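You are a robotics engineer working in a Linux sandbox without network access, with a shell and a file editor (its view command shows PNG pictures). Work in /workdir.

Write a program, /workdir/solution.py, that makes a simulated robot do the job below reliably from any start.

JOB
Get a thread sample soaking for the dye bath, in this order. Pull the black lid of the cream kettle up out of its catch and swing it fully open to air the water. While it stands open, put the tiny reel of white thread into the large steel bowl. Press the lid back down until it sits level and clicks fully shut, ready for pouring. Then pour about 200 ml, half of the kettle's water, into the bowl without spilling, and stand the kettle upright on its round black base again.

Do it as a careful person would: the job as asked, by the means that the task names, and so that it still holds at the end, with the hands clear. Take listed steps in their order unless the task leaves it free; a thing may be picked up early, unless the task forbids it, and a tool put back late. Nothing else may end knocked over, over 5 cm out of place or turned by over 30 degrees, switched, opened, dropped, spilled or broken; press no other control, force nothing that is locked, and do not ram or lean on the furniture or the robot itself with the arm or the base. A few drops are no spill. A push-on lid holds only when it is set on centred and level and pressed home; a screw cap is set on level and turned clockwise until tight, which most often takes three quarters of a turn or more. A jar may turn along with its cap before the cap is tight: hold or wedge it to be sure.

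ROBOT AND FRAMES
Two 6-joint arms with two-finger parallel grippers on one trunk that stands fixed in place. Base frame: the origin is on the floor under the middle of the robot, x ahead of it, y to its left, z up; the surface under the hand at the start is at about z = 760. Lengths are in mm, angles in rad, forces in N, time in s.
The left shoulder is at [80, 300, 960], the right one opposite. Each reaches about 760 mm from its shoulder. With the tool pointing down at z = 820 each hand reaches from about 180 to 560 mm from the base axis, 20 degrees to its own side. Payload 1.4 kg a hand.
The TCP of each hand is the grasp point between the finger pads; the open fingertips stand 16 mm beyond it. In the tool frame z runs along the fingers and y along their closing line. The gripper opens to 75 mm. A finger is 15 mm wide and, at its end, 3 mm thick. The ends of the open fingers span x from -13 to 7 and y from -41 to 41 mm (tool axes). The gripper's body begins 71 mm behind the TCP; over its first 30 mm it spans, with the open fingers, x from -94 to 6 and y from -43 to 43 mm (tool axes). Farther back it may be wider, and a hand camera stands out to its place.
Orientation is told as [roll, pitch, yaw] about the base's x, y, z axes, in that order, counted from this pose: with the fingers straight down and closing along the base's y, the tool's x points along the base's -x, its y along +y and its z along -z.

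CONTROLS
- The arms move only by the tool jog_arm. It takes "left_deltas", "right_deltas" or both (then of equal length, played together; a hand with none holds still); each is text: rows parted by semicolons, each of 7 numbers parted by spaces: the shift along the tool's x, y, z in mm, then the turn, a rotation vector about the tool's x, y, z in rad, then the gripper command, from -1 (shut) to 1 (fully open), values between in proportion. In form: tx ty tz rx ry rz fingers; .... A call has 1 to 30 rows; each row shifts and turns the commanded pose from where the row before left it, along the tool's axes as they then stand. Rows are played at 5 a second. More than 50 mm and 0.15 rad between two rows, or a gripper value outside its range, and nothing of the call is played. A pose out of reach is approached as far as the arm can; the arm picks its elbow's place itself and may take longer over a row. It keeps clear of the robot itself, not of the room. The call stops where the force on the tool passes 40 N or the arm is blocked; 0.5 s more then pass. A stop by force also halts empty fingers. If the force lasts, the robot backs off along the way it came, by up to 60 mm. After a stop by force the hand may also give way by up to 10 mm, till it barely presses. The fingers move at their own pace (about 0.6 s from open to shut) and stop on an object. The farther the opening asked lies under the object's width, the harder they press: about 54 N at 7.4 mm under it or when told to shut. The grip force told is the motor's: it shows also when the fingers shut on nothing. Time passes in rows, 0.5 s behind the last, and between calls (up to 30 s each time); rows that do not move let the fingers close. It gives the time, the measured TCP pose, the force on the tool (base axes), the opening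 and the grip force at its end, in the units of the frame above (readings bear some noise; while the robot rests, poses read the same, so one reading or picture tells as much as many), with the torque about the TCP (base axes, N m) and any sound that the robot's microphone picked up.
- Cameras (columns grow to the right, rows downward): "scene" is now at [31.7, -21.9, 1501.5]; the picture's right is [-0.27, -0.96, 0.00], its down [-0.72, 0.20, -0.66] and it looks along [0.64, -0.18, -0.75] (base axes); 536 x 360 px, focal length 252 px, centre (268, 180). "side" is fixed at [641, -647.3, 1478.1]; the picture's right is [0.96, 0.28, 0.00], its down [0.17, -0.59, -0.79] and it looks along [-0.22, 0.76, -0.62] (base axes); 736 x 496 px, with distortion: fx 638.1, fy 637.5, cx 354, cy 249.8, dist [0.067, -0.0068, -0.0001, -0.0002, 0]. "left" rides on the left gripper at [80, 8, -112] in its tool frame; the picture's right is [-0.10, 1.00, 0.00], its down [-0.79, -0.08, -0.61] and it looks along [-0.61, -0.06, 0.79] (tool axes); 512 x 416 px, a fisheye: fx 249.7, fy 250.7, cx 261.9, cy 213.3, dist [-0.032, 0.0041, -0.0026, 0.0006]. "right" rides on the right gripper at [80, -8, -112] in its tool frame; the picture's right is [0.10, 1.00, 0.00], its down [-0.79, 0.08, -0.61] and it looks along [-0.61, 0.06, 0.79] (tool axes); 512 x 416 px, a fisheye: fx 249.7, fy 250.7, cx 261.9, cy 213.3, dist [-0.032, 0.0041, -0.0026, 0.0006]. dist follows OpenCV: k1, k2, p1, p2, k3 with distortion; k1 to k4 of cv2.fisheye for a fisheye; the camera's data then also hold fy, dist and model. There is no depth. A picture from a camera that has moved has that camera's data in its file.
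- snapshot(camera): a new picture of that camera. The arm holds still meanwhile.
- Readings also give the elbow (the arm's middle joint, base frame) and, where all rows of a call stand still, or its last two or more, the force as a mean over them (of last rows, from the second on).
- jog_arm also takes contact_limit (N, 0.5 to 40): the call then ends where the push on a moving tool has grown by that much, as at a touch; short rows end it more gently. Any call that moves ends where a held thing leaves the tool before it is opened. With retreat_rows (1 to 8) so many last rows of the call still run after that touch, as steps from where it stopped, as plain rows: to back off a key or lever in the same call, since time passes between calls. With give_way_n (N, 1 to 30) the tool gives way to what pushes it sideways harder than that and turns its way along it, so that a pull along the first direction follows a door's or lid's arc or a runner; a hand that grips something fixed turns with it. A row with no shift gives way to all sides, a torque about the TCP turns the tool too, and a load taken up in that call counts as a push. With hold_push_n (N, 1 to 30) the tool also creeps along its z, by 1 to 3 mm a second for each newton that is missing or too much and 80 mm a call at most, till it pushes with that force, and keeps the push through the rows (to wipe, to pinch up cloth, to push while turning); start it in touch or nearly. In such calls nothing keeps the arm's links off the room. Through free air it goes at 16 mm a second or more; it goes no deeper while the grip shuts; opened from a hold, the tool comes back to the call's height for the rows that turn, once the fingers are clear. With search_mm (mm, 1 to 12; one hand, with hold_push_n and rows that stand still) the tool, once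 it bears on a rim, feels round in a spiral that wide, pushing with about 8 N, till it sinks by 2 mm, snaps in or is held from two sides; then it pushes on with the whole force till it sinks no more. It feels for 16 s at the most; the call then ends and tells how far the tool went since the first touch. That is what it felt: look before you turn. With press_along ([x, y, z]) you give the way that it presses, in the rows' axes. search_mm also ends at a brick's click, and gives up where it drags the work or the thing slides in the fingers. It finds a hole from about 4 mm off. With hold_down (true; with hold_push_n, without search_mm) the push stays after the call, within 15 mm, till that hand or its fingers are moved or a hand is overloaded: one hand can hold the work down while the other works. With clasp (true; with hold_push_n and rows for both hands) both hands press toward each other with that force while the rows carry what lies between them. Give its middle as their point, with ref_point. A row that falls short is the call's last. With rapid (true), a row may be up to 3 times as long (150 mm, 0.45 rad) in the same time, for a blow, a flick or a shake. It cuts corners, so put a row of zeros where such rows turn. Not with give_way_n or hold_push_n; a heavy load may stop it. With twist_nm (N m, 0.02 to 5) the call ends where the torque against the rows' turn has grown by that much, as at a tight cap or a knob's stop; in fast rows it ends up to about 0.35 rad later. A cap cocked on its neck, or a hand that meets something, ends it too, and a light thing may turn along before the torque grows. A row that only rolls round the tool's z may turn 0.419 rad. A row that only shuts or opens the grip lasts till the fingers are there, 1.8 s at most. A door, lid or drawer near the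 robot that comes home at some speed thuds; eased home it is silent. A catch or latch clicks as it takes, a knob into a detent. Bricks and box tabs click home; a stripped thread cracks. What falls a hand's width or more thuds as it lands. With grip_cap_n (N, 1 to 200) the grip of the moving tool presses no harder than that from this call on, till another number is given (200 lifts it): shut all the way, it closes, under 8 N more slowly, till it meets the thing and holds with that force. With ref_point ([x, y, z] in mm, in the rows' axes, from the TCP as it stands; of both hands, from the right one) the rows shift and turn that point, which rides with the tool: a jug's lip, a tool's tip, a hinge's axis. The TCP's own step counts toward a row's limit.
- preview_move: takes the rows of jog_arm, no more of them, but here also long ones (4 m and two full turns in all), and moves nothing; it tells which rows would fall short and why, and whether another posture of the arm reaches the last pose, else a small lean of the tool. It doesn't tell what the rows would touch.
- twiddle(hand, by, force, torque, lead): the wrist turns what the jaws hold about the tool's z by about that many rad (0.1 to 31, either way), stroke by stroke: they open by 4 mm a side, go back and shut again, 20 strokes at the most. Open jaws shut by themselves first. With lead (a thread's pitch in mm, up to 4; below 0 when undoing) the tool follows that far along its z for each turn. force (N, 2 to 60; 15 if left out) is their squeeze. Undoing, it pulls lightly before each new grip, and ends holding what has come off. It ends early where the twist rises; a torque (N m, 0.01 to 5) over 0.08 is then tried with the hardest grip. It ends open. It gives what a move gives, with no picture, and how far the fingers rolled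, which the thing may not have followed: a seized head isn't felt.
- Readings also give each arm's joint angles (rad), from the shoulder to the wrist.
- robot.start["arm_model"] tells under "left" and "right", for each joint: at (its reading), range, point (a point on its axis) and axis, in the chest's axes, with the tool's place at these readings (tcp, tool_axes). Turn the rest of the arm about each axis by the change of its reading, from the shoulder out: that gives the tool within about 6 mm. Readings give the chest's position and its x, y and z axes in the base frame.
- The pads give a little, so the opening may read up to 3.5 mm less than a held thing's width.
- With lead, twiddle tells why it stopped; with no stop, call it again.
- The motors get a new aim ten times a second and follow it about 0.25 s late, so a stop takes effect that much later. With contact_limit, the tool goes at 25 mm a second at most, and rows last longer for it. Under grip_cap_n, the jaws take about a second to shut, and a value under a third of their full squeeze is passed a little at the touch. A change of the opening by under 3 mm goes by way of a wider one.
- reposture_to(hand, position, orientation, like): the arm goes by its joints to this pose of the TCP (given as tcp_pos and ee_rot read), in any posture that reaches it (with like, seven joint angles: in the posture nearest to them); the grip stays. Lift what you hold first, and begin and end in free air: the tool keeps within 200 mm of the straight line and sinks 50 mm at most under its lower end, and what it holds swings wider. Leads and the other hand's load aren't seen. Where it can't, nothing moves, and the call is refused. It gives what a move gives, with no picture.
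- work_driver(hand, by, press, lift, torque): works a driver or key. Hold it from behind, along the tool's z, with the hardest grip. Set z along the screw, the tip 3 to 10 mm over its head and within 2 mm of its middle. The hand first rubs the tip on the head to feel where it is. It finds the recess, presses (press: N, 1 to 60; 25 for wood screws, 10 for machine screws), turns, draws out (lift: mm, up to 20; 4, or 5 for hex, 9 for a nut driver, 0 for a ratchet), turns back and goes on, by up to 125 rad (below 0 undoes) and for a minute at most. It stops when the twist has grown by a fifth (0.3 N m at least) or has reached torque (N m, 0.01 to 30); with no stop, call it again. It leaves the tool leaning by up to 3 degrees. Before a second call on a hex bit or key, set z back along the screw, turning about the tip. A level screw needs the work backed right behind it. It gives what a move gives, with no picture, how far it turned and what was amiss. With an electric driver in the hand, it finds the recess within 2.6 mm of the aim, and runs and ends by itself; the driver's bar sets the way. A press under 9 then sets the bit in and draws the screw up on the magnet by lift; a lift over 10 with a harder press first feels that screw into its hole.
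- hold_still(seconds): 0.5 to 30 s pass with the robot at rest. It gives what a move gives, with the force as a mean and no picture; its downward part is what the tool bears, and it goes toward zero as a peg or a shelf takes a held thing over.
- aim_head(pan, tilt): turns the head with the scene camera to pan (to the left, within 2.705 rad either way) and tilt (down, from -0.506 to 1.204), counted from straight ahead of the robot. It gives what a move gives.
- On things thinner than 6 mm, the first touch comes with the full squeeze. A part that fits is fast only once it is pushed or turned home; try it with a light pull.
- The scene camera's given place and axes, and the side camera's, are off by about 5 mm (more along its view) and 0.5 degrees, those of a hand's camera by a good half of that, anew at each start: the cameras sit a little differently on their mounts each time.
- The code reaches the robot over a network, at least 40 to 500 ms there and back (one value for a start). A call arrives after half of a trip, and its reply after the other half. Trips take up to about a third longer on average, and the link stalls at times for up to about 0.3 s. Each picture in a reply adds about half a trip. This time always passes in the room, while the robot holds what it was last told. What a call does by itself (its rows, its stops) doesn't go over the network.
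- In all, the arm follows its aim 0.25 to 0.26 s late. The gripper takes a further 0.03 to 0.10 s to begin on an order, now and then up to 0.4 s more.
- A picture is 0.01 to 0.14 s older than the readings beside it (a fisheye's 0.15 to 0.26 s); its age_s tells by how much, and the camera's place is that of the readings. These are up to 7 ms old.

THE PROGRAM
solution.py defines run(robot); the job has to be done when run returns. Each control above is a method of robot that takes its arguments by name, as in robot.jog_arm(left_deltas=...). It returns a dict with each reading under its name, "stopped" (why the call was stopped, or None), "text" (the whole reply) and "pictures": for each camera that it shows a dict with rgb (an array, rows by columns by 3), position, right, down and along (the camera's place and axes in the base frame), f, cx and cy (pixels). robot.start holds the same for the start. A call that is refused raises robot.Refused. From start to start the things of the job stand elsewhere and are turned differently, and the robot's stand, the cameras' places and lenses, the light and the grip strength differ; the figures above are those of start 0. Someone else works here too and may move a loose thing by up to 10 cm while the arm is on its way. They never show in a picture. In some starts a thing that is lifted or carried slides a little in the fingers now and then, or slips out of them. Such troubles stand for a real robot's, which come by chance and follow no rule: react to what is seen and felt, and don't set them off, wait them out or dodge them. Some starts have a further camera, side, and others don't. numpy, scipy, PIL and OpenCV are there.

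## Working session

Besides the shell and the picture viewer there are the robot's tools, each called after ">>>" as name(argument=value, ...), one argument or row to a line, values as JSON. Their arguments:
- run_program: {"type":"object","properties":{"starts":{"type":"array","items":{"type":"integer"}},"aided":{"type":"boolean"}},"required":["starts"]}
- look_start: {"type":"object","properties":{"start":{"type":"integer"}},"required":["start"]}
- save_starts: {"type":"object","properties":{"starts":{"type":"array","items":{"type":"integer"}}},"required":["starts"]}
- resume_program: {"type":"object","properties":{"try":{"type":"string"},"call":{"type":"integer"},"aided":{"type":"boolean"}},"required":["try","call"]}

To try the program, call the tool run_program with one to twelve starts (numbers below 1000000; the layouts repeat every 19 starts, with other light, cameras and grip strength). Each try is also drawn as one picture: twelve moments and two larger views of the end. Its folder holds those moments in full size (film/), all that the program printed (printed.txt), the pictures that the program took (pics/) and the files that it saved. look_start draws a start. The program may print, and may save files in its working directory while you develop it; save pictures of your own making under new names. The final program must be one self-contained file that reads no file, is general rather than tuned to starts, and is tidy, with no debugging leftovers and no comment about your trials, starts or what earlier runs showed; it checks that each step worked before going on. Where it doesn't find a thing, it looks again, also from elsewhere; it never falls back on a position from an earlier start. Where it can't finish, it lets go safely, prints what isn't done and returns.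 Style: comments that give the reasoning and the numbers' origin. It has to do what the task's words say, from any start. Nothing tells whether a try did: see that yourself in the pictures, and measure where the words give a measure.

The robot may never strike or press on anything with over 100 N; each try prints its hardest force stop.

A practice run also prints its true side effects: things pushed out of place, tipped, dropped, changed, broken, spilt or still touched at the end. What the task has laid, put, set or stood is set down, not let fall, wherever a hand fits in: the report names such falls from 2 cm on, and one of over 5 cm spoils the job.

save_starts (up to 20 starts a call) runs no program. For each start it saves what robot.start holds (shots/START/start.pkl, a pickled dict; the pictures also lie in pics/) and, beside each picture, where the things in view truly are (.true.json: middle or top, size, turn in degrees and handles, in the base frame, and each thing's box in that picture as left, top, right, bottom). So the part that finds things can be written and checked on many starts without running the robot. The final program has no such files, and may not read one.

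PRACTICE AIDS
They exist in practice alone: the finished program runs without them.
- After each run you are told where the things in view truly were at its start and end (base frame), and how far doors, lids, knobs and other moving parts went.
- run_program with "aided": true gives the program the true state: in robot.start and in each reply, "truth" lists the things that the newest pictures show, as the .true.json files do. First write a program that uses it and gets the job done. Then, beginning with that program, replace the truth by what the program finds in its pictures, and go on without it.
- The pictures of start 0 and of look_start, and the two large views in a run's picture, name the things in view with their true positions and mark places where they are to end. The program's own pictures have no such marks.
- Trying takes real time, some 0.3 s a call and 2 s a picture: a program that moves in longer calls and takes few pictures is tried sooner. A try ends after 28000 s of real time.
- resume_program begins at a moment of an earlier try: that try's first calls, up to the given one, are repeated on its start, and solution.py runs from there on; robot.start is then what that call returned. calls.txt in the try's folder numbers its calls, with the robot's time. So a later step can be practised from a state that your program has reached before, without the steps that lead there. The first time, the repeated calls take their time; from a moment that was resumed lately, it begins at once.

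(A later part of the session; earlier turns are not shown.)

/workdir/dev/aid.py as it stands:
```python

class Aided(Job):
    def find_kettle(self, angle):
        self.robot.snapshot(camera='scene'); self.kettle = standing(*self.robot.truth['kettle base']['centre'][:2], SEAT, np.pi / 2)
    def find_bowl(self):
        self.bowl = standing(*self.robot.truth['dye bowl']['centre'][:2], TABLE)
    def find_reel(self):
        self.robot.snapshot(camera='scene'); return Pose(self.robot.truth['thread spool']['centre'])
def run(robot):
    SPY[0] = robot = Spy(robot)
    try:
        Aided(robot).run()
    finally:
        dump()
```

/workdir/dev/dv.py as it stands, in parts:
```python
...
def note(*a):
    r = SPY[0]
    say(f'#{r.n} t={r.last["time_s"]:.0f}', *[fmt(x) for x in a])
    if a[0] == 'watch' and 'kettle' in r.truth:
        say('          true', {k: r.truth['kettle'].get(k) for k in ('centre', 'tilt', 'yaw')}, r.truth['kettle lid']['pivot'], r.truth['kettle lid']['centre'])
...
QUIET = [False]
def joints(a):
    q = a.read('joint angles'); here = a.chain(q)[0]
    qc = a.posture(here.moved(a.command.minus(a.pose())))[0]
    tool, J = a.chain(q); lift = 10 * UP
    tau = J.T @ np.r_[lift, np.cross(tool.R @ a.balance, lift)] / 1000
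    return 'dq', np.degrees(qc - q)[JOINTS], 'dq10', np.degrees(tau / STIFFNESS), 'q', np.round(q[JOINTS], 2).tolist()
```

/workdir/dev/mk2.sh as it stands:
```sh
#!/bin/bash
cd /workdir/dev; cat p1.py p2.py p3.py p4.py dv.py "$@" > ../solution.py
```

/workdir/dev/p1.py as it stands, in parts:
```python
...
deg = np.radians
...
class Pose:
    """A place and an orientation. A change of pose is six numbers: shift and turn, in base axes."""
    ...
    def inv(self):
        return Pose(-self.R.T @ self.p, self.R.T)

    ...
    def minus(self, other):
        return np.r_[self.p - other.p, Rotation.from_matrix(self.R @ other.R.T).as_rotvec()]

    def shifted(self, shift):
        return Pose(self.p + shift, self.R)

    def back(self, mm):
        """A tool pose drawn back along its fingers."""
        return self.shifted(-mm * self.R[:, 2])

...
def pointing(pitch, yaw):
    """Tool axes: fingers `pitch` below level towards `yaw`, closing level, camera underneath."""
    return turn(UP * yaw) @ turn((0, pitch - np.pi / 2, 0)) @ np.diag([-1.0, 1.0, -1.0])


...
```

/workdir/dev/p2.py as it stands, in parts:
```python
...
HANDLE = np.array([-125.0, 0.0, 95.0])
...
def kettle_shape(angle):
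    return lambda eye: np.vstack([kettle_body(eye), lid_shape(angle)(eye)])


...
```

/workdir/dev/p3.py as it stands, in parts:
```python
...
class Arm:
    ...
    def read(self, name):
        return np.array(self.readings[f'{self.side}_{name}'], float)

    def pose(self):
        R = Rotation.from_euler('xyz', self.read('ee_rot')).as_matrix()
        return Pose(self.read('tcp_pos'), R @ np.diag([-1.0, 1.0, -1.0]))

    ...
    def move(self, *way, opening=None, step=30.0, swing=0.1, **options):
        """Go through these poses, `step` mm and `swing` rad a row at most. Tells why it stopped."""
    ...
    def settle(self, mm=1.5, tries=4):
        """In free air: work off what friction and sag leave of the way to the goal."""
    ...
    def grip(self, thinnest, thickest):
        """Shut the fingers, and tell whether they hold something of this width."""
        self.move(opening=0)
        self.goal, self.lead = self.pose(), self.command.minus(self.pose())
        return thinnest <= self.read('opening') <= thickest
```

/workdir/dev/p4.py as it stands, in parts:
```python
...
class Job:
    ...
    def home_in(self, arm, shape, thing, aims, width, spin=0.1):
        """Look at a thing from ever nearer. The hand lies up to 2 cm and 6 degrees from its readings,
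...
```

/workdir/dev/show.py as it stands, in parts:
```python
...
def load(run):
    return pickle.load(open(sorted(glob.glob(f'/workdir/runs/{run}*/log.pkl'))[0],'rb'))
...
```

```bash
cd /workdir; grep -v 'fit #' runs/009*/notes.txt | grep -v '  true' | sed 's/ op .*//; s/the commanded pose is now.*//; s/err \[[^]]*\] \[[^]]*\]//' | cut -c1-200 | tail -52; ls runs/004*; grep -i -n 'stop\|block' runs/004*/*.txt | head
```

```text
#77 t=121 watch 0.82 <[ 559.3 -138.3  777. ] [ 1.  -0.8 92. ]> -0.84 [right [ 573.6 -268.   861.1]  lag [ 5.2  2.9 10.7] [ 3.8 -1.6 -0.7] F [-3.3  0.6  2.9]
#79 t=123 watch 0.82 <[ 560.1 -138.8  777.5] [ 0.9 -0.9 91.7]> -0.87 [right [ 574.  -267.5  861.7]  lag [10.5  5.  24.7] [ 5.4 -4.  -0.5] F [-2.4 -0.2 -3.1]
#81 t=125 watch 0.82 <[ 561.1 -138.6  779.3] [ 0.6 -1.1 91.1]> -1.12 [right [ 574.2 -267.8  861.3]  lag [14.8  7.4 37. ] [ 6.1 -6.1 -0.2] F [-3.4 -0.2 -4.3]
#83 t=127 watch 0.77 <[ 562.3 -137.6  780.4] [ 1.1 -1.7 90.6]> -1.69 [right [ 575.7 -267.6  861.1]  lag [16.8  8.8 46.2] [ 6.7 -8.1  0. ] F [-3.8 -0.5 -5.9]
#85 t=130 watch 0.80 <[ 563.3 -137.2  781.2] [ 1.3 -2.1 90.2]> -2.08 [right [ 576.9 -267.5  861.3]  lag [19.4 10.4 55.2] [ 7.4 -9.8  0.2] F [-4.8 -1.3 -5.9]
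#87 t=132 watch 0.79 <[ 563.3 -137.2  781.1] [ 1.3 -1.8 90.2]> -1.81 [right [ 577.5 -266.9  862.3]  lag [18.5 11.7 62.5] [  6.2 -10.9   1. ] F [  3.4  -0.4 -10.8]
#89 t=134 watch 0.77 <[ 560.2 -137.4  780.2] [ 1.6 -0.4 89.7]> -0.39 [right [ 574.5 -265.3  864.8]  lag [20.8 11.  77.2] [  6.4 -13.4   0.9] F [  2.7   0.3 -14. ]
#91 t=136 watch 0.79 <[ 548.3 -138.4  782.9] [ 4.4  0.6 91.2]> 0.56 [right [ 567.9 -265.7  870. ]  lag [ 29.4  11.6 103. ] [  7.1 -17.2   1.3] F [ -0.4   0.7 -13.8]
   !! 92 139.8 stopped in row 6 (right hand): the arm was blocked; 
#93 t=140 watch 0.82 <[ 528.4 -149.8  784.5] [ 6.7  2.2 91.3]> 2.18 [right [ 550.1 -273.7  873.4]  lag [0. 0. 0.] [0. 0. 0.] F [-3.4  0.7 -2.4]
#95 t=144 watch 0.77 <[ 499.9 -163.7  819.4] [13.7  7.3 89.8]> 7.56 [right [ 531.9 -282.2  917.1]  lag [41.4 15.9 84.7] [  4.6 -14.3   0.8] F [ -0.4  -0.6 -17.6]
   !! 96 148.6 stopped in row 13 (right hand): the arm was blocked; 
#97 t=149 watch 0.75 <[530.3 -89.2 808.4] [14.5 15.5 89.2]> 15.94 [right [ 560.5 -188.7  917.3]  lag [0. 0. 0.] [0. 0. 0.] F [-2.2 -1.6 -4.2]
   !! 98 153.0 stopped in row 10 (right hand): the arm was blocked; 
#99 t=153 watch 0.76 <[ 517.2 -100.9  809.4] [16.2 19.6 89.2]> 20.32 [right [ 550.8 -191.5  923.3]  lag [0. 0. 0.] [0. 0. 0.] F [-4.8 -3.  -1.8]
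#101 t=157 watch 0.79 <[ 531.3 -120.9  841.2] [14.  27.8 94. ]> 28.56 [right [ 570.6 -190.7  971.3]  lag [29.4 18.2 82.6] [  6.7 -12.8   0.4] F [ -5.4  -1.7 -16.6]
   !! 102 160.5 stopped in row 5 (right hand): the arm was blocked; 
#103 t=160 watch 0.71 <[ 518.5 -154.2  825.7] [17.7 37.3 96.9]> 38.61 [right [ 563.3 -200.4  959.1]  lag [0. 0. 0.] [0. 0. 0.] F [-1.5 -1.9 -4.7]
#105 t=164 watch 0.74 <[ 540.  -149.8  845.7] [14.2 42.3 99.1]> 43.22 [right [ 581.1 -180.   986.9]  lag [21.   9.  51.4] [ 2.9 -8.2  0.2] F [-11.3  -4.2 -17.2]
   !! 106 167.1 stopped in row 4 (right hand): the arm was blocked; 
#107 t=167 watch 0.73 <[ 536.6 -160.2  833.1] [ 13.9  47.9 101. ]> 48.74 [right [ 575.1 -175.9  973.7]  lag [0. 0. 0.] [0. 0. 0.] F [-2.9 -1.7 -3.2]
#109 t=170 watch 0.75 <[ 548.1 -161.7  848.7] [ 14.8  54.7 103.1]> 55.62 [right [ 585.3 -159.8  992.1]  lag [17.4  5.5 50.1] [ 2.3 -7.8 -0.5] F [ -6.4  -4.3 -14.1]
#111 t=173 watch 0.73 <[ 567.7 -158.8  880.8] [  9.2  59.4 100.3]> 59.72 [right [ 595.  -145.9 1026.6]  lag [18.2  3.1 62.3] [ 2.8 -9.9 -1.5] F [ -9.3  -5.1 -16.4]
#113 t=176 watch 0.74 <[ 580.2 -160.4  904.7] [ 3.5 63.5 95.7]> 63.57 [right [ 599.9 -139.7 1050.5]  lag [16.1  3.5 66.8] [  3.3 -10.6  -2.1] F [ -7.4  -4.4 -14.8]
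#115 t=178 watch 0.72 <[ 589.7 -154.4  924.3] [-1.7 66.3 90.4]> 66.34 [right [ 604.1 -127.5 1069.5]  lag [12.3 -0.9 62.7] [ 2.7 -9.7 -2.3] F [ -8.   -5.2 -16.7]
#117 t=181 watch 0.73 <[ 586.9 -154.9  929.9] [-1.7 69.  89.7]> 68.99 [right [ 602.  -121.5 1073.5]  lag [11.6 -2.5 62.4] [ 2.3 -9.5 -2.7] F [ -7.4  -6.2 -16.8]
#119 t=184 watch 0.73 <[ 591.7 -153.8  936.3] [-1.7 71.7 90.3]> 71.68 [right [ 605.5 -113.3 1077.7]  lag [ 8.3 -3.7 59.9] [ 1.7 -8.9 -3. ] F [-13.7 -10.3 -18.9]
#121 t=186 watch 0.73 <[ 590.4 -153.   940.2] [-0.2 74.1 91.7]> 74.11 [right [ 604.8 -106.4 1080.3]  lag [ 5.8 -5.9 58.2] [ 1.6 -8.7 -3.4] F [ -9.1  -7.3 -16.8]
#123 t=188 watch 0.73 <[ 589.7 -152.7  945.3] [-1.5 76.1 89.9]> 76.08 [right [ 603.1 -100.6 1083.9]  lag [ 4.6 -7.5 56.3] [ 1.1 -8.3 -3.2] F [ -1.3  -2.  -13.5]
#125 t=190 watch 0.73 <[ 588.2 -154.   940. ] [ 1.1 76.7 92.7]> 76.74 [right [ 602.6 -100.2 1077.7]  lag [ 2.9 -8.6 60.6] [ 1.6 -8.4 -3.3] F [ -9.9  -7.5 -16.9]
#127 t=196 watch 0.73 <[ 588.4 -153.6  940.6] [ 0.2 76.8 91.8]> 76.79 [right [ 602.6 -100.2 1077.7]  lag [ 2.9 -8.6 60.6] [ 1.6 -8.4 -3.3] F [ -9.9  -7.5 -16.9]
#129 t=199 watch 0.71 <[ 574.3 -158.1  902.7] [  9.7  69.7 100.6]> 69.95 [right [ 598.  -123.1 1045.3]  lag [ 8.1 -6.4 70.9] [  3.1 -10.1  -2.6] F [14.6  9.5 -8.4]
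   !! 130 202.1 stopped in row 5 (right hand): the arm was blocked; 
#131 t=202 watch 0.77 <[ 535.7 -172.9  843.5] [ 21.5  59.9 110. ]> 61.65 [right [ 577.7 -156.2  981.9]  lag [0. 0. 0.] [0. 0. 0.] F [-1.4  1.6 -5.2]
   !! 132 206.2 stopped in row 7 (right hand): the arm was blocked; 
#133 t=206 watch 0.73 <[ 546.4 -160.2  834.3] [ 13.4  49.4 101.2]> 50.21 [right [ 584.5 -172.7  973.8]  lag [0. 0. 0.] [0. 0. 0.] F [-0.4  0.3 -0.4]
#135 t=210 watch 0.71 <[ 531.2 -144.8  825.4] [17.3 37.1 99.3]> 38.34 [right [ 580.  -187.8  959.2]  lag [24.4 15.6 81.2] [  6.4 -12.4   0.8] F [ -1.5  -0.2 -11.2]
   !! 136 213.9 stopped in row 9 (right hand): the arm was blocked; 
#137 t=214 watch 0.74 <[ 530.9 -113.9  816.5] [20.3 25.7 90.4]> 27.18 [right [ 576.2 -185.   935.4]  lag [0. 0. 0.] [0. 0. 0.] F [-1.6  0.2 -6.9]
   !! 138 218.5 stopped in row 12 (right hand): the arm was blocked; 
#139 t=218 watch 0.18 <[560.3 -41.1 842. ] [ 8.5  7.1 94.7]> 7.15 [right [ 596.9 -148.8  946.7]  lag [0. 0. 0.] [0. 0. 0.] F [-1.5  0.6 -0.9]
#141 t=223 watch 0.22 <[ 539.9 -149.2  830.8] [12.   8.9 89.1]> 9.11 [right [ 565.3 -256.7  938.9]  lag [14.3  2.3 64.1] [  1.  -10.2   2. ] F [  4.6   1.1 -11.4]
#143 t=225 watch 0.21 <[ 522.5 -136.8  856.5] [  1.7  -0.5 101.6]> -0.51 [right [ 572.2 -247.6  942.2]  lag [14.5 -5.9 34.6] [-0.4 -7.3 -0.2] F [-0.1  1.1 -1.6]
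#145 t=228 watch 0.18 <[ 581.9 -125.   861.9] [-1.2 -1.6 89.4]> -1.64 [right [ 585.1 -251.6  939.4]  lag [ 5.9 -9.9 -3.6] [-2.3 -1.3 -2.7] F [-0.3 -0.6  3.3]
#147 t=230 watch 0.31 <[ 577.7 -173.4  810.3] [-0.7 12.  90.8]> 11.98 [right [ 597.  -266.9  927. ]  lag [ -8.9   0.5 -31.7] [-1.4  4.5 -0. ] F [-3.7 -2.2  7.3]
#149 t=233 watch 0.80 <[ 544.2 -161.3  789. ] [ 7.6  5.6 96.4]> 5.66 [right [ 588.  -266.   883.2]  lag [ -9.7   7.8 -22.3] [-0.6  4.2  1.3] F [ 0.6 -2.8  1.3]
#151 t=236 watch 0.79 <[ 559.7 -138.4  784.2] [ 0.1  0.8 94. ]> 0.82 [right [ 587.7 -254.4  871.6]  lag [ -9.2   4.4 -24. ] [-0.4  3.8  0.2] F [-1.4 -3.4  6.8]
#153 t=238 watch 0.80 <[ 560.3 -138.7  784.3] [-0.1  0.9 93.5]> 0.93 [right [ 588.4 -255.3  872.1]  lag [-10.9  -1.  -31. ] [-0.5  5.4 -0.6] F [-0.3 -0.5  4.6]
#155 t=240 watch 0.79 <[ 560.2 -138.7  784.3] [-0.   0.9 93.3]> 0.90 [right [ 588.5 -255.5  871.9]  lag [-12.8  -2.3 -38.5] [-1.6  6.2 -0.7] F [ 1.8 -1.2  4.5]
#157 t=243 watch 0.81 <[ 560.4 -138.6  784.2] [-0.   0.9 93.3]> 0.89 [right [ 588.6 -255.4  871.6]  lag [-15.2  -3.  -47.2] [-2.6  7.3 -0.6] F [-1.  -2.1  9. ]
#159 t=245 watch 0.82 <[ 560.6 -138.9  784. ] [ 0.   1.  93.3]> 0.95 [right [ 588.8 -255.3  871.4]  lag [-17.6  -3.6 -55.9] [-3.7  8.3 -0.4] F [-1.  -1.7 11.6]
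#161 t=248 watch 0.81 <[ 560.6 -138.7  784. ] [ 0.   0.9 93.2]> 0.95 [right [ 589.1 -255.3  871.2]  lag [-20.1  -4.1 -64.8] [-4.7  9.6 -0.4] F [-4.  -0.6 11.5]
calls.txt
film
film.png
pics
printed.txt
solution.py
runs/004_start6/printed.txt:1: t 1.1 [395.6, -297.6, 917.9] [0.005, 0.016, 0.008] F [-1.8, -0.2, -2.4] T [0.01, -0.05, 0.03] open 75.0 0.1 stop None []
runs/004_start6/printed.txt:3:pre t 4.7 [492.1, -317.1, 892.0] [-0.026, -1.4, 0.028] F [0.7, -0.3, 4.5] T [0.01, 0.1, 0.02] open 55.0 0.1 stop None []
runs/004_start6/printed.txt:5:in t 6.7 [563.2, -317.8, 880.1] [-0.023, -1.405, 0.028] F [-6.6, -1.5, 5.0] T [0.04, -0.17, 0.17] open 55.0 0.1 stop None []
runs/004_start6/printed.txt:7:shut t 7.9 [563.0, -318.8, 878.2] [-0.079, -1.402, 0.086] F [-4.1, 0.2, 1.5] T [-0.2, -0.12, 0.0] open 21.1 54.0 stop None []
runs/004_start6/printed.txt:9:load t 12.3 [563.3, -318.7, 879.0] [-0.127, -1.398, 0.136] F [0.3, -0.4, -0.8] T [-0.16, 0.07, -0.01] open 21.2 54.0 stop stopped in row 15 (right hand): the arm was blocked; the commanded pose is now the measured one []
runs/004_start6/printed.txt:10:      cmd [ 563.3 -318.7  879. ] [-0.13 -1.4   0.14] ['stops so far: 1', 'stopped in row 15 (right hand): the arm was blocked; the commanded pose is now the measured one']
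runs/004_start6/printed.txt:13:lift t 18.4 [536.2, -329.0, 916.6] [-0.154, -1.206, 0.124] F [-3.6, -0.2, -4.9] T [-0.68, -0.31, -0.04] open 20.8 53.7 stop stopped in row 24 (right hand): the arm was blocked; the commanded pose is now the measured one []
runs/004_start6/printed.txt:14:      cmd [ 536.2 -329.   916.6] [-0.15 -1.21  0.12] ['stops so far: 2', 'stopped in row 24 (right hand): the arm was blocked; the commanded pose is now the measured one']
runs/004_start6/printed.txt:17:tilt30 t 25.9 [567.7, -281.6, 1011.2] [-0.911, -0.88, 0.929] F [0.7, 0.0, -11.8] T [-1.08, -0.9, 0.12] open 21.0 53.9 stop stopped in row 30 (right hand): the arm was blocked; the commanded pose is now the measured one []
runs/004_start6/printed.txt:18:      cmd [ 567.7 -281.6 1011.2] [-0.91 -0.88  0.93] ['stops so far: 3', 'stopped in row 30 (right hand): the arm was blocked; the commanded pose is now the measured one']
```

```bash
cd /workdir; sed -n 1,200p runs/004*/solution.py | grep -n "" | tail -5; tail -60 runs/004*/printed.txt | cut -c1-220
```

```text
132:        L0=L;last=ang
133:        r=a.go(way,step=15,ang=0.04,tag=f'tilt{ang}'); print(np.array(r['right_joint angles'])[[0,1,3,4,5,6]]-q,e,p)
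134:        r=robot.hold_still(seconds=2); print([l for l in r['text'].split('\n') if 'sound' in l or 'hear' in l])
135:        r=robot.snapshot(camera='side'); r=robot.snapshot(camera='scene'); truth(r,'kettle','dye bowl')
136:    r=robot.snapshot(camera='right')
in t 6.7 [563.2, -317.8, 880.1] [-0.023, -1.405, 0.028] F [-6.6, -1.5, 5.0] T [0.04, -0.17, 0.17] open 55.0 0.1 stop None []
      cmd [ 564.92 -319.    876.13] [ 0.  -1.4  0. ] []
shut t 7.9 [563.0, -318.8, 878.2] [-0.079, -1.402, 0.086] F [-4.1, 0.2, 1.5] T [-0.2, -0.12, 0.0] open 21.1 54.0 stop None []
      cmd [ 564.92 -319.    876.13] [ 0.  -1.4  0. ] []
load t 12.3 [563.3, -318.7, 879.0] [-0.127, -1.398, 0.136] F [0.3, -0.4, -0.8] T [-0.16, 0.07, -0.01] open 21.2 54.0 stop stopped in row 15 (right hand): the arm was blocked; the commanded pose is now the measured one []
      cmd [ 563.3 -318.7  879. ] [-0.13 -1.4   0.14] ['stops so far: 1', 'stopped in row 15 (right hand): the arm was blocked; the commanded pose is now the measured one']
[-0.054, 0.543, 0.0, 2.351, -1.152, 1.511, -0.033] [-0.05  0.55  2.35 -1.16  1.51 -0.02]
     {'name': 'kettle', 'centre': [562.0, -223.0, 874.0], 'yaw': -89.0, 'tilt': 0, 'foot_top_z': [776.0, 972.0], 'handles': [[564.0, -316.0, 889.0]]}
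lift t 18.4 [536.2, -329.0, 916.6] [-0.154, -1.206, 0.124] F [-3.6, -0.2, -4.9] T [-0.68, -0.31, -0.04] open 20.8 53.7 stop stopped in row 24 (right hand): the arm was blocked; the commanded pose is now the measured one 
      cmd [ 536.2 -329.   916.6] [-0.15 -1.21  0.12] ['stops so far: 2', 'stopped in row 24 (right hand): the arm was blocked; the commanded pose is now the measured one']
[-0.063, 0.246, 0.0, 2.323, -0.639, 1.55, -0.066] [-0.06  0.21  2.26 -0.74  1.51 -0.02] [ 563.  -318.8  978.2] [-0.08 -1.4   0.09]
     {'name': 'kettle', 'centre': [532.0, -235.0, 888.0], 'yaw': -91.0, 'tilt': 12, 'foot_top_z': [772.0, 1005.0], 'handles': [[534.0, -328.0, 907.0]]}
tilt30 t 25.9 [567.7, -281.6, 1011.2] [-0.911, -0.88, 0.929] F [0.7, 0.0, -11.8] T [-1.08, -0.9, 0.12] open 21.0 53.9 stop stopped in row 30 (right hand): the arm was blocked; the commanded pose is now the measured one [
      cmd [ 567.7 -281.6 1011.2] [-0.91 -0.88  0.93] ['stops so far: 3', 'stopped in row 30 (right hand): the arm was blocked; the commanded pose is now the measured one']
[-0.06 -0.03  0.18  0.1  -0.05  0.02] 0.0008197784667104655 [ 606.   -252.99 1103.9 ]
[]
     {'name': 'dye bowl', 'centre': [603.0, 82.0, 822.0], 'yaw': 83.0, 'tilt': 0, 'foot_top_z': [760.0, 885.0]}
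     {'name': 'kettle', 'centre': [554.0, -205.0, 927.0], 'yaw': -88.0, 'tilt': 36, 'foot_top_z': [771.0, 1083.0], 'handles': [[561.0, -276.0, 989.0]]}
tilt50 t 35.2 [584.3, -208.4, 1082.3] [-1.33, -0.585, 1.309] F [1.5, 0.5, -12.2] T [-0.53, -0.64, 0.0] open 20.7 53.8 stop stopped in row 26 (right hand): the arm was blocked; the commanded pose is now the measured one [
      cmd [ 584.3 -208.4 1082.3] [-1.33 -0.58  1.31] ['stops so far: 4', 'stopped in row 26 (right hand): the arm was blocked; the commanded pose is now the measured one']
[ 0.   -0.05  0.11  0.05 -0.   -0.03] 0.0002346451503554177 [ 606.   -201.25 1109.41]
[]
     {'name': 'dye bowl', 'centre': [603.0, 82.0, 822.0], 'yaw': 83.0, 'tilt': 0, 'foot_top_z': [760.0, 885.0]}
     {'name': 'kettle', 'centre': [571.0, -156.0, 970.0], 'yaw': -79.0, 'tilt': 56, 'foot_top_z': [815.0, 1125.0], 'handles': [[583.0, -196.0, 1055.0]]}
tilt62 t 43.1 [596.9, -158.2, 1086.4] [-1.423, -0.395, 1.363] F [1.3, 1.5, -12.7] T [-0.37, -0.62, 0.04] open 20.7 53.9 stop stopped in row 18 (right hand): the arm was blocked; the commanded pose is now the measured one
      cmd [ 596.9 -158.2 1086.4] [-1.42 -0.4   1.36] ['stops so far: 5', 'stopped in row 18 (right hand): the arm was blocked; the commanded pose is now the measured one']
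[ 0.01 -0.01  0.05  0.03  0.01 -0.03] 0.00035987746231850687 [ 606.   -156.14 1104.5 ]
[]
     {'name': 'dye bowl', 'centre': [603.0, 82.0, 822.0], 'yaw': 83.0, 'tilt': 0, 'foot_top_z': [760.0, 885.0]}
     {'name': 'kettle', 'centre': [588.0, -121.0, 969.0], 'yaw': -76.0, 'tilt': 68, 'foot_top_z': [824.0, 1115.0], 'handles': [[597.0, -142.0, 1061.0]]}
tilt68 t 49.6 [595.9, -145.7, 1082.6] [-1.448, -0.321, 1.368] F [1.2, 0.6, -12.7] T [-0.17, -0.56, 0.03] open 20.7 54.5 stop stopped in row 12 (right hand): the arm was blocked; the commanded pose is now the measured one
      cmd [ 595.9 -145.7 1082.6] [-1.45 -0.32  1.37] ['stops so far: 6', 'stopped in row 12 (right hand): the arm was blocked; the commanded pose is now the measured one']
[ 0.   -0.02  0.07  0.02  0.01 -0.  ] 0.0001514733038629879 [ 606.   -140.58 1102.35]
[]
     {'name': 'dye bowl', 'centre': [603.0, 83.0, 822.0], 'yaw': 83.0, 'tilt': 0, 'foot_top_z': [760.0, 885.0]}
     {'name': 'kettle', 'centre': [588.0, -115.0, 963.0], 'yaw': -73.0, 'tilt': 72, 'foot_top_z': [822.0, 1104.0], 'handles': [[597.0, -129.0, 1056.0]]}
tilt72 t 55.6 [597.4, -131.4, 1080.1] [-1.468, -0.256, 1.386] F [-0.7, -1.2, -9.4] T [-0.13, -0.02, 0.34] open 20.7 54.5 stop stopped in row 10 (right hand): the arm was blocked; the commanded pose is now the measured on
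      cmd [ 597.4 -131.4 1080.1] [-1.47 -0.26  1.39] ['stops so far: 7', 'stopped in row 10 (right hand): the arm was blocked; the commanded pose is now the measured one']
[ 0.01 -0.01  0.07 -0.    0.   -0.  ] 6.60540478366156e-05 [ 606.   -129.21 1103.31]
[]
     {'name': 'dye bowl', 'centre': [603.0, 81.0, 826.0], 'yaw': 84.0, 'tilt': 4, 'foot_top_z': [752.0, 900.0]}
     {'name': 'kettle', 'centre': [591.0, -108.0, 963.0], 'yaw': -71.0, 'tilt': 76, 'foot_top_z': [827.0, 1099.0], 'handles': [[599.0, -116.0, 1057.0]]}
tilt75 t 61.8 [598.7, -121.9, 1085.1] [-1.48, -0.215, 1.391] F [-0.1, -2.3, -9.0] T [0.01, -0.33, 0.17] open 20.7 53.7 stop stopped in row 10 (right hand): the arm was blocked; the commanded pose is now the measured one 
      cmd [ 598.7 -121.9 1085.1] [-1.48 -0.21  1.39] ['stops so far: 8', 'stopped in row 10 (right hand): the arm was blocked; the commanded pose is now the measured one']
[ 0.   -0.01  0.06  0.    0.    0.01] 3.691536281378176e-05 [ 606.   -120.2  1105.99]
[]
     {'name': 'dye bowl', 'centre': [602.0, 84.0, 826.0], 'yaw': 86.0, 'tilt': 4, 'foot_top_z': [752.0, 899.0]}
     {'name': 'kettle', 'centre': [593.0, -103.0, 965.0], 'yaw': -65.0, 'tilt': 79, 'foot_top_z': [832.0, 1098.0], 'handles': [[601.0, -107.0, 1060.0]]}
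tilt78 t 67.7 [601.2, -110.9, 1088.6] [-1.487, -0.157, 1.398] F [-1.5, -2.2, -8.4] T [0.01, -0.35, 0.14] open 20.6 54.4 stop stopped in row 9 (right hand): the arm was blocked; the commanded pose is now the measured one 
      cmd [ 601.2 -110.9 1088.6] [-1.49 -0.16  1.4 ] ['stops so far: 9', 'stopped in row 9 (right hand): the arm was blocked; the commanded pose is now the measured one']
[ 0.01  0.    0.06 -0.   -0.    0.01] 4.655286389603012e-05 [ 606.   -110.79 1113.19]
[]
     {'name': 'dye bowl', 'centre': [600.0, 89.0, 825.0], 'yaw': 87.0, 'tilt': 3, 'foot_top_z': [755.0, 895.0]}
     {'name': 'kettle', 'centre': [595.0, -97.0, 969.0], 'yaw': -57.0, 'tilt': 82, 'foot_top_z': [840.0, 1098.0], 'handles': [[604.0, -95.0, 1064.0]]}
tilt81 t 73.6 [601.8, -98.9, 1093.3] [-1.496, -0.106, 1.405] F [0.5, -0.2, -11.2] T [0.12, -0.49, 0.05] open 20.6 54.0 stop stopped in row 9 (right hand): the arm was blocked; the commanded pose is now the measured one [
      cmd [ 601.8  -98.9 1093.3] [-1.5  -0.11  1.4 ] ['stops so far: 10', 'stopped in row 9 (right hand): the arm was blocked; the commanded pose is now the measured one']
[ 0.01  0.01  0.06 -0.01 -0.    0.01] 5.1945784909623806e-05 [ 606.   -101.02 1119.89]
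[]
     {'name': 'dye bowl', 'centre': [600.0, 92.0, 822.0], 'yaw': 88.0, 'tilt': 0, 'foot_top_z': [760.0, 885.0]}
     {'name': 'kettle', 'centre': [595.0, -89.0, 976.0], 'yaw': -41.0, 'tilt': 85, 'foot_top_z': [851.0, 1100.0], 'handles': [[603.0, -82.0, 1070.0]]}
```

```bash
cd /workdir/dev; cat > e10x.py <<'EOF'
def _run(self):
    for arm in (self.right, self.left):
        arm.move(arm.goal.shifted((-40, 0, 130)))
    self.find_kettle(0); self.find_bowl()
    def at_handle(back):
        return lambda kettle: kettle @ Pose(HANDLE, pointing(deg(10), deg(-90))).back(back)
    arm = self.right; arm.opening = 55; QUIET[0] = True
    kettle = self.home_in(arm, kettle_shape(0), self.kettle, [at_handle(120), at_handle(45)], 9)
    arm.move(at_handle(-10)(kettle), step=10); arm.settle(); arm.grip(17, 26)
    arm.balance = (arm.pose().inv() @ kettle)((-8, 0, 70))
    def trial(tag, Ws, **kw):
        g = arm.goal; out = []
        for W in Ws:
            t = arm.readings['time_s']; arm.weight = W; p = arm.pose()
            s = arm.move(step=12, swing=0.05, **kw)
            l = arm.command.minus(arm.pose())
            out.append(f"W{W} {'STOP' if s else 'ok'} dt{arm.readings['time_s'] - t:.1f} lag {np.linalg.norm(l[:3]):.0f}/{np.degrees(np.linalg.norm(l[3:])):.1f} dq4 {joints(arm)[1][3]:.1f} mv {np.linalg.norm(arm.pose().p - p.p):.1f} |")
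            if s: break
        note(tag, *out)
        arm.weight = 0
        if not s: arm.move(step=15)
    for i in range(3): trial('twist', [9.5], twist_nm=5)
    for i in range(2): trial('contact', [9.5], contact_limit=40)
    for i in range(2): trial('plain', [9.5])
    trial('twist', [8, 9, 9.5, 9.5, 10], twist_nm=5)
    trial('contact', [8, 9, 9.5, 9.5, 10], contact_limit=40)
    trial('plain', [8, 8.3, 8.6, 8.8, 9, 9.2, 9.5, 9.5, 10])
    for i in range(2): trial('plain', [6, 9.5])
    for i in range(2): trial('twist', [6, 9.5], twist_nm=5)
Aided.run = _run
EOF
./mk2.sh aid.py e10x.py; python3 - <<'EOF'
import pickle
d=pickle.load(open('/workdir/shots/0/start.pkl','rb'));print(d['arm_model']['right'])
EOF
```

```text
{'at': [0.00297, 0.46461, 0.0, 1.62804, 1.04545, 1.57516, -0.00454], 'range': [[-2.58309, 3.01942], [-1.53589, 2.05949], [0.0, 0.0], [0.03491, 3.05433], [-1.53589, 1.53589], [0.03491, 3.10669], [-2.05949, 2.05949]], 'point': [[60.0, -300.0, -40.9], [80.0, -299.9, 0.0], [80.0, -299.9, 0.0], [198.3, -299.6, 236.0], [440.6, -298.8, 165.9], [480.3, -298.7, 92.0], [441.0, -299.0, 56.6]], 'axis': [[0.0, 0.0, 1.0], [-0.003, 1.0, 0.0], [0.0, 0.0, 0.0], [-0.003, 1.0, 0.0], [-0.003, 1.0, 0.0], [-1.0, -0.003, -0.0034], [0.0034, -0.0044, -1.0]], 'slides': [False, False, False, False, False, False, False], 'tcp': [397.4, -299.9, -74.6], 'tool_axes': [[-1.0, -0.0075, -0.0034], [-0.0075, 1.0, -0.0044], [0.0034, -0.0044, -1.0]]}
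```

>>> run_program(
  starts=[0],
  aided=true,
)

```text
start 0: the program ran to its end; ended at 87 s after 40 calls; force stops 0; side effects: kettle is still touched; picture: runs/013_start0/film.png
truly, at the start (base frame, mm): kettle lid middle [561.0, -143.0, 975.0], turned to -0.0 degrees (shut 0.0, open 82.0); thread spool middle [393.0, 220.0, 781.0], turned -48.0 degrees; dye bowl middle [580.0, 120.0, 822.0], turned -90.0 degrees; kettle middle [560.0, -171.0, 874.0], turned -90.0 degrees; kettle switch middle [463.0, -195.0, 798.0], turned to 0.0 degrees (shut 0.0, open 14.0); kettle plug middle [540.0, -380.0, 781.0], turned -90.0 degrees; kettle base cord middle [569.0, -268.0, 769.0]; kettle base middle [560.0, -140.0, 771.0], turned -90.0 degrees; ball winder core middle [740.0, -180.0, 807.0], turned -90.0 degrees; ball winder core middle [800.0, -260.0, 807.0], turned -90.0 degrees; ball winder crank middle [660.0, -620.0, 823.0], turned to 0.0 degrees (shut 0.0, open 360.0); taut yarn hank middle [676.0, 600.0, 813.0], turned -90.0 degrees
truly, at the end (base frame, mm): kettle lid middle [558.0, -145.0, 975.0], turned to -0.0 degrees (shut 0.0, open 82.0); thread spool middle [393.0, 220.0, 781.0], turned -48.0 degrees; dye bowl middle [580.0, 120.0, 822.0], turned -90.0 degrees; kettle middle [558.0, -173.0, 874.0], turned -90.0 degrees; kettle base top [560.0, -140.0, 777.0], turned 0.0 degrees; kettle base cord middle [569.0, -268.0, 769.0]; kettle plug middle [540.0, -380.0, 781.0], turned -90.0 degrees; kettle switch middle [461.0, -197.0, 798.0], turned to 0.0 degrees (shut 0.0, open 14.0); kettle base middle [560.0, -140.0, 771.0], turned -90.0 degrees; ball winder core middle [740.0, -180.0, 807.0], turned -90.0 degrees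; ball winder core middle [800.0, -260.0, 807.0], turned -90.0 degrees; empty spool middle [800.0, -40.0, 811.0], turned -90.0 degrees; full spool middle [870.0, -110.0, 811.0], turned -90.0 degrees; ball winder crank middle [660.0, -620.0, 823.0], turned to 0.0 degrees (shut 0.0, open 360.0); ball winder chuck middle [810.0, -548.0, 811.0], turned to 0.0 degrees (shut 0.0, open 360.0); empty spool middle [820.0, 40.0, 811.0], turned -90.0 degrees
truly, parts that move: kettle lid turns from 0 (shut) to 82 (open) degrees: -0 at the start, -0 to -0 on the way, -0 at the end; kettle switch turns from 0 (shut) to 14 (open) degrees: 0 at the start, 0 to 0 on the way, 0 at the end; ball winder crank turns from 0 (shut) to 360 (open) degrees: 0 at the start, 0 to 0 on the way, 0 at the end; ball winder chuck turns from 0 (shut) to 360 (open) degrees: 0 at the start, 0 to 0 on the way, 0 at the end
```

```bash
cd /workdir; grep -v '!!' runs/013*/notes.txt | cut -c1-430
```

```text
#11 t=20 twist W9.5 STOP dt3.2 lag 0/0.0 dq4 0.0 mv 1.1 |
#12 t=22 twist W9.5 ok dt2.6 lag 95/18.6 dq4 -11.7 mv 3.4 |
#14 t=27 twist W9.5 ok dt2.6 lag 95/18.4 dq4 -11.5 mv 3.9 |
#16 t=35 contact W9.5 STOP dt5.2 lag 0/0.0 dq4 0.0 mv 0.5 |
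#17 t=39 contact W9.5 ok dt4.8 lag 95/18.5 dq4 -11.6 mv 3.8 |
#19 t=44 plain W9.5 ok dt2.7 lag 95/18.6 dq4 -11.7 mv 4.1 |
#21 t=49 plain W9.5 ok dt2.6 lag 95/18.5 dq4 -11.5 mv 3.7 |
#24 t=55 twist W8 ok dt2.2 lag 80/15.6 dq4 -9.5 mv 3.1 | W9 STOP dt1.5 lag 0/0.0 dq4 0.0 mv 3.1 |
#27 t=62 contact W8 ok dt4.1 lag 79/15.5 dq4 -9.8 mv 3.2 | W9 ok dt1.3 lag 89/17.5 dq4 -11.1 mv 0.5 | W9.5 STOP dt1.5 lag 0/0.0 dq4 0.0 mv 3.6 |
#30 t=67 plain W8 ok dt2.2 lag 79/15.5 dq4 -9.7 mv 3.1 | W8.3 ok dt1.1 lag 82/16.0 dq4 -10.1 mv 0.5 | W8.6 STOP dt1.6 lag 0/0.0 dq4 0.0 mv 3.0 |
#32 t=71 plain W6 ok dt2.1 lag 60/11.6 dq4 -7.2 mv 2.2 | W9.5 ok dt1.6 lag 94/18.4 dq4 -11.8 mv 1.5 |
#35 t=77 plain W6 ok dt2.1 lag 60/11.5 dq4 -7.2 mv 2.6 | W9.5 ok dt1.7 lag 94/18.3 dq4 -11.6 mv 1.5 |
#38 t=83 twist W6 ok dt2.1 lag 60/11.5 dq4 -7.2 mv 2.5 | W9.5 STOP dt2.1 lag 0/0.0 dq4 0.0 mv 2.2 |
#40 t=87 twist W6 ok dt2.0 lag 59/11.6 dq4 -7.3 mv 2.3 | W9.5 STOP dt2.1 lag 0/0.0 dq4 0.0 mv 2.4 |
```

```bash
cd /workdir/dev; cat > e11x.py <<'EOF'
def _run(self):
    for arm in (self.right, self.left):
        arm.move(arm.goal.shifted((-40, 0, 130)))
    self.find_kettle(0); self.find_bowl()
    def at_handle(back):
        return lambda kettle: kettle @ Pose(HANDLE, pointing(deg(10), deg(-90))).back(back)
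    arm = self.right; arm.opening = 55; QUIET[0] = True
    kettle = self.home_in(arm, kettle_shape(0), self.kettle, [at_handle(120), at_handle(45)], 9)
    arm.move(at_handle(-10)(kettle), step=10); arm.settle(); arm.grip(17, 26)
    arm.balance = (arm.pose().inv() @ kettle)((-8, 0, 70))
    def trial(tag, Ws, **kw):
        g = arm.goal; out = []
        for W in Ws:
            t = arm.readings['time_s']; arm.weight = W; p = arm.pose()
            s = arm.move(step=12, swing=0.05, **kw)
            l = arm.command.minus(arm.pose())
            out.append(f"W{W} STOP" if s else f"W{W} {np.linalg.norm(l[:3]):.0f}/{np.degrees(np.linalg.norm(l[3:])):.1f} F{np.linalg.norm(arm.read('wrist_force')):.1f} mv{np.linalg.norm(arm.pose().p - p.p):.1f} |")
            if s: break
        note(tag, *out)
        arm.weight = 0
        if not s: arm.move(step=15)
    trial('plain', [6] * 4 + [7] * 4 + [7.5] * 4 + [8] * 6 + [8.4] * 6 + [8.8] * 6)
    for i in range(5): trial('plain', [9.3] * 8)
    for i in range(5): trial('plain', [9.3, 9.35] * 4)
    r = self.robot.preview_move(right_deltas='0 0 1 0 0 0 -1'); note(r)
Aided.run = _run
EOF
./mk2.sh aid.py e11x.py
```

```text
(no output)
```

>>> run_program(
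  starts=[0],
  aided=true,
)

```text
start 0: the program ran to its end; ended at 106 s after 75 calls; force stops 0; side effects: kettle is still touched; picture: runs/014_start0/film.png
truly, at the start (base frame, mm): kettle lid middle [561.0, -143.0, 975.0], turned to -0.0 degrees (shut 0.0, open 82.0); thread spool middle [393.0, 220.0, 781.0], turned -48.0 degrees; dye bowl middle [580.0, 120.0, 822.0], turned -90.0 degrees; kettle middle [560.0, -171.0, 874.0], turned -90.0 degrees; kettle switch middle [463.0, -195.0, 798.0], turned to 0.0 degrees (shut 0.0, open 14.0); kettle plug middle [540.0, -380.0, 781.0], turned -90.0 degrees; kettle base cord middle [569.0, -268.0, 769.0]; kettle base middle [560.0, -140.0, 771.0], turned -90.0 degrees; ball winder core middle [740.0, -180.0, 807.0], turned -90.0 degrees; ball winder core middle [800.0, -260.0, 807.0], turned -90.0 degrees; ball winder crank middle [660.0, -620.0, 823.0], turned to 0.0 degrees (shut 0.0, open 360.0); taut yarn hank middle [676.0, 600.0, 813.0], turned -90.0 degrees
truly, at the end (base frame, mm): kettle lid middle [558.0, -145.0, 975.0], turned to -0.0 degrees (shut 0.0, open 82.0); thread spool middle [393.0, 220.0, 781.0], turned -48.0 degrees; dye bowl middle [580.0, 120.0, 822.0], turned -90.0 degrees; kettle middle [557.0, -173.0, 874.0], turned -91.0 degrees; kettle base top [560.0, -140.0, 777.0], turned 0.0 degrees; kettle base cord middle [569.0, -268.0, 769.0]; kettle plug middle [540.0, -380.0, 781.0], turned -90.0 degrees; kettle switch middle [460.0, -196.0, 798.0], turned to 0.0 degrees (shut 0.0, open 14.0); kettle base middle [560.0, -140.0, 771.0], turned -90.0 degrees; ball winder core middle [740.0, -180.0, 807.0], turned -90.0 degrees; ball winder core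 middle [800.0, -260.0, 807.0], turned -90.0 degrees; empty spool middle [800.0, -40.0, 811.0], turned -90.0 degrees; full spool middle [870.0, -110.0, 811.0], turned -90.0 degrees; ball winder crank middle [660.0, -620.0, 823.0], turned to 0.0 degrees (shut 0.0, open 360.0); ball winder chuck middle [810.0, -548.0, 811.0], turned to 0.0 degrees (shut 0.0, open 360.0); empty spool middle [820.0, 40.0, 811.0], turned -90.0 degrees
truly, parts that move: kettle lid turns from 0 (shut) to 82 (open) degrees: -0 at the start, -0 to -0 on the way, -0 at the end; kettle switch turns from 0 (shut) to 14 (open) degrees: 0 at the start, 0 to 0 on the way, 0 at the end; ball winder crank turns from 0 (shut) to 360 (open) degrees: 0 at the start, 0 to 0 on the way, 0 at the end; ball winder chuck turns from 0 (shut) to 360 (open) degrees: 0 at the start, 0 to 0 on the way, 0 at the end
```

```bash
cd /workdir; grep -v '!!' runs/014*/notes.txt | cut -c1-1000
```

```text
#35 t=44 plain W6 64/13.3 F4.9 mv2.8 | W6 64/13.3 F5.5 mv0.2 | W6 64/13.2 F5.5 mv0.0 | W6 64/13.2 F3.8 mv0.1 | W7 74/15.1 F7.7 mv0.7 | W7 74/15.1 F6.5 mv0.4 | W7 74/15.1 F8.3 mv0.1 | W7 74/15.1 F6.7 mv0.0 | W7.5 79/16.0 F6.5 mv0.8 | W7.5 79/16.1 F7.8 mv0.2 | W7.5 79/16.1 F6.8 mv0.0 | W7.5 79/16.0 F6.4 mv0.1 | W8 84/17.0 F9.1 mv0.2 | W8 84/17.0 F7.9 mv0.1 | W8 84/17.0 F9.2 mv0.1 | W8 84/17.0 F7.8 mv0.1 | W8 84/17.0 F9.8 mv0.0 | W8 84/17.0 F9.5 mv0.1 | W8.4 88/17.8 F8.0 mv0.4 | W8.4 88/17.8 F8.3 mv0.0 | W8.4 88/17.8 F8.3 mv0.0 | W8.4 STOP
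#37 t=48 plain W9.3 93/18.1 F12.4 mv3.3 | W9.3 STOP
#45 t=58 plain W9.3 92/18.0 F12.6 mv4.1 | W9.3 92/17.9 F10.0 mv0.3 | W9.3 92/17.9 F9.4 mv0.0 | W9.3 92/18.0 F10.4 mv0.0 | W9.3 92/18.0 F8.9 mv0.0 | W9.3 92/17.9 F9.2 mv0.0 | W9.3 92/17.9 F11.0 mv0.0 | W9.3 92/18.0 F10.8 mv0.0 |
#54 t=70 plain W9.3 92/17.8 F11.7 mv3.8 | W9.3 93/17.9 F9.6 mv0.3 | W9.3 93/17.9 F10.5 mv0.0 | W9.3 93/17.9 F9.6 mv0.0 | W9.3 93/17.9 F9.6 mv0.0 | W9.3 93/17.9 F10.2 mv0.0 | W9.3 93/17.9 F9.4 mv0.0 | W9.3 93/17.9 F9.9 mv0.0 |
#57 t=76 plain W9.3 92/17.9 F11.6 mv4.0 | W9.3 STOP
#58 t=79 plain W9.3 STOP
#66 t=89 plain W9.3 92/18.0 F12.4 mv4.2 | W9.35 93/18.0 F10.1 mv0.4 | W9.3 92/17.9 F9.9 mv0.1 | W9.35 93/18.0 F10.9 mv0.0 | W9.3 92/17.9 F10.6 mv0.7 | W9.35 93/18.0 F10.6 mv0.1 | W9.3 92/17.9 F9.8 mv0.0 | W9.35 92/18.0 F11.2 mv0.3 |
#69 t=95 plain W9.3 92/17.8 F10.4 mv4.1 | W9.35 STOP
#71 t=99 plain W9.3 92/18.0 F9.9 mv3.6 | W9.35 STOP
#72 t=102 plain W9.3 STOP
#74 t=106 plain W9.3 92/17.9 F9.8 mv4.1 | W9.35 STOP
#75 t=106 {'stopped': None, 'text': 'every row is in reach', 'every row is in reach': '', 'truth': [{'name': 'kettle lid', 'centre': [558.0, -145.0, 975.0], 'handles': [[558.0, -129.0, 998.0]], 'moves': 'turns', 'axis': [1.0, -0.01, 0.0], 'pivot': [557.0, -203.0, 975.0], 'now': -0.0, 'shut_open': [0.0, 82.0]}, {'name': 'thread spool', 'centre': [393.0, 220.0, 781.0], 'size': [28.0, 28.0, 43.0], 'yaw': -48.0, 'tilt': 0, 'foot_top_z': [760.0, 803.0]}, {'name': 'dye bowl', 'centre': [580.0, 120.0, 822.0], 'size': [260.0, 256.0, 125.0], 'yaw': -90.0, 'tilt': 0, 'foot_top_z': [760.0, 885.0]}, {'name': 'kettle', 'centre': [557.0, -173.0, 874.0], 'size': [219.0, 156.0, 196.0], 'yaw': -91.0, 'tilt': 0, 'foot_top_z': [776.0, 972.0], 'handles': [[556.0, -267.0, 889.0]]}, {'name': 'kettle base cord',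 'centre': [569.0, -268.0, 769.0], 'corners': [[664.0, -174.0, 763.0], [655.0, -140.0, 768.0], [478.0, -349.0, 782.0], [510.0, -380.0, 793.0]], 'top_z': 793.0}, {'name': 'kettle plug', 'centre': [540.
```

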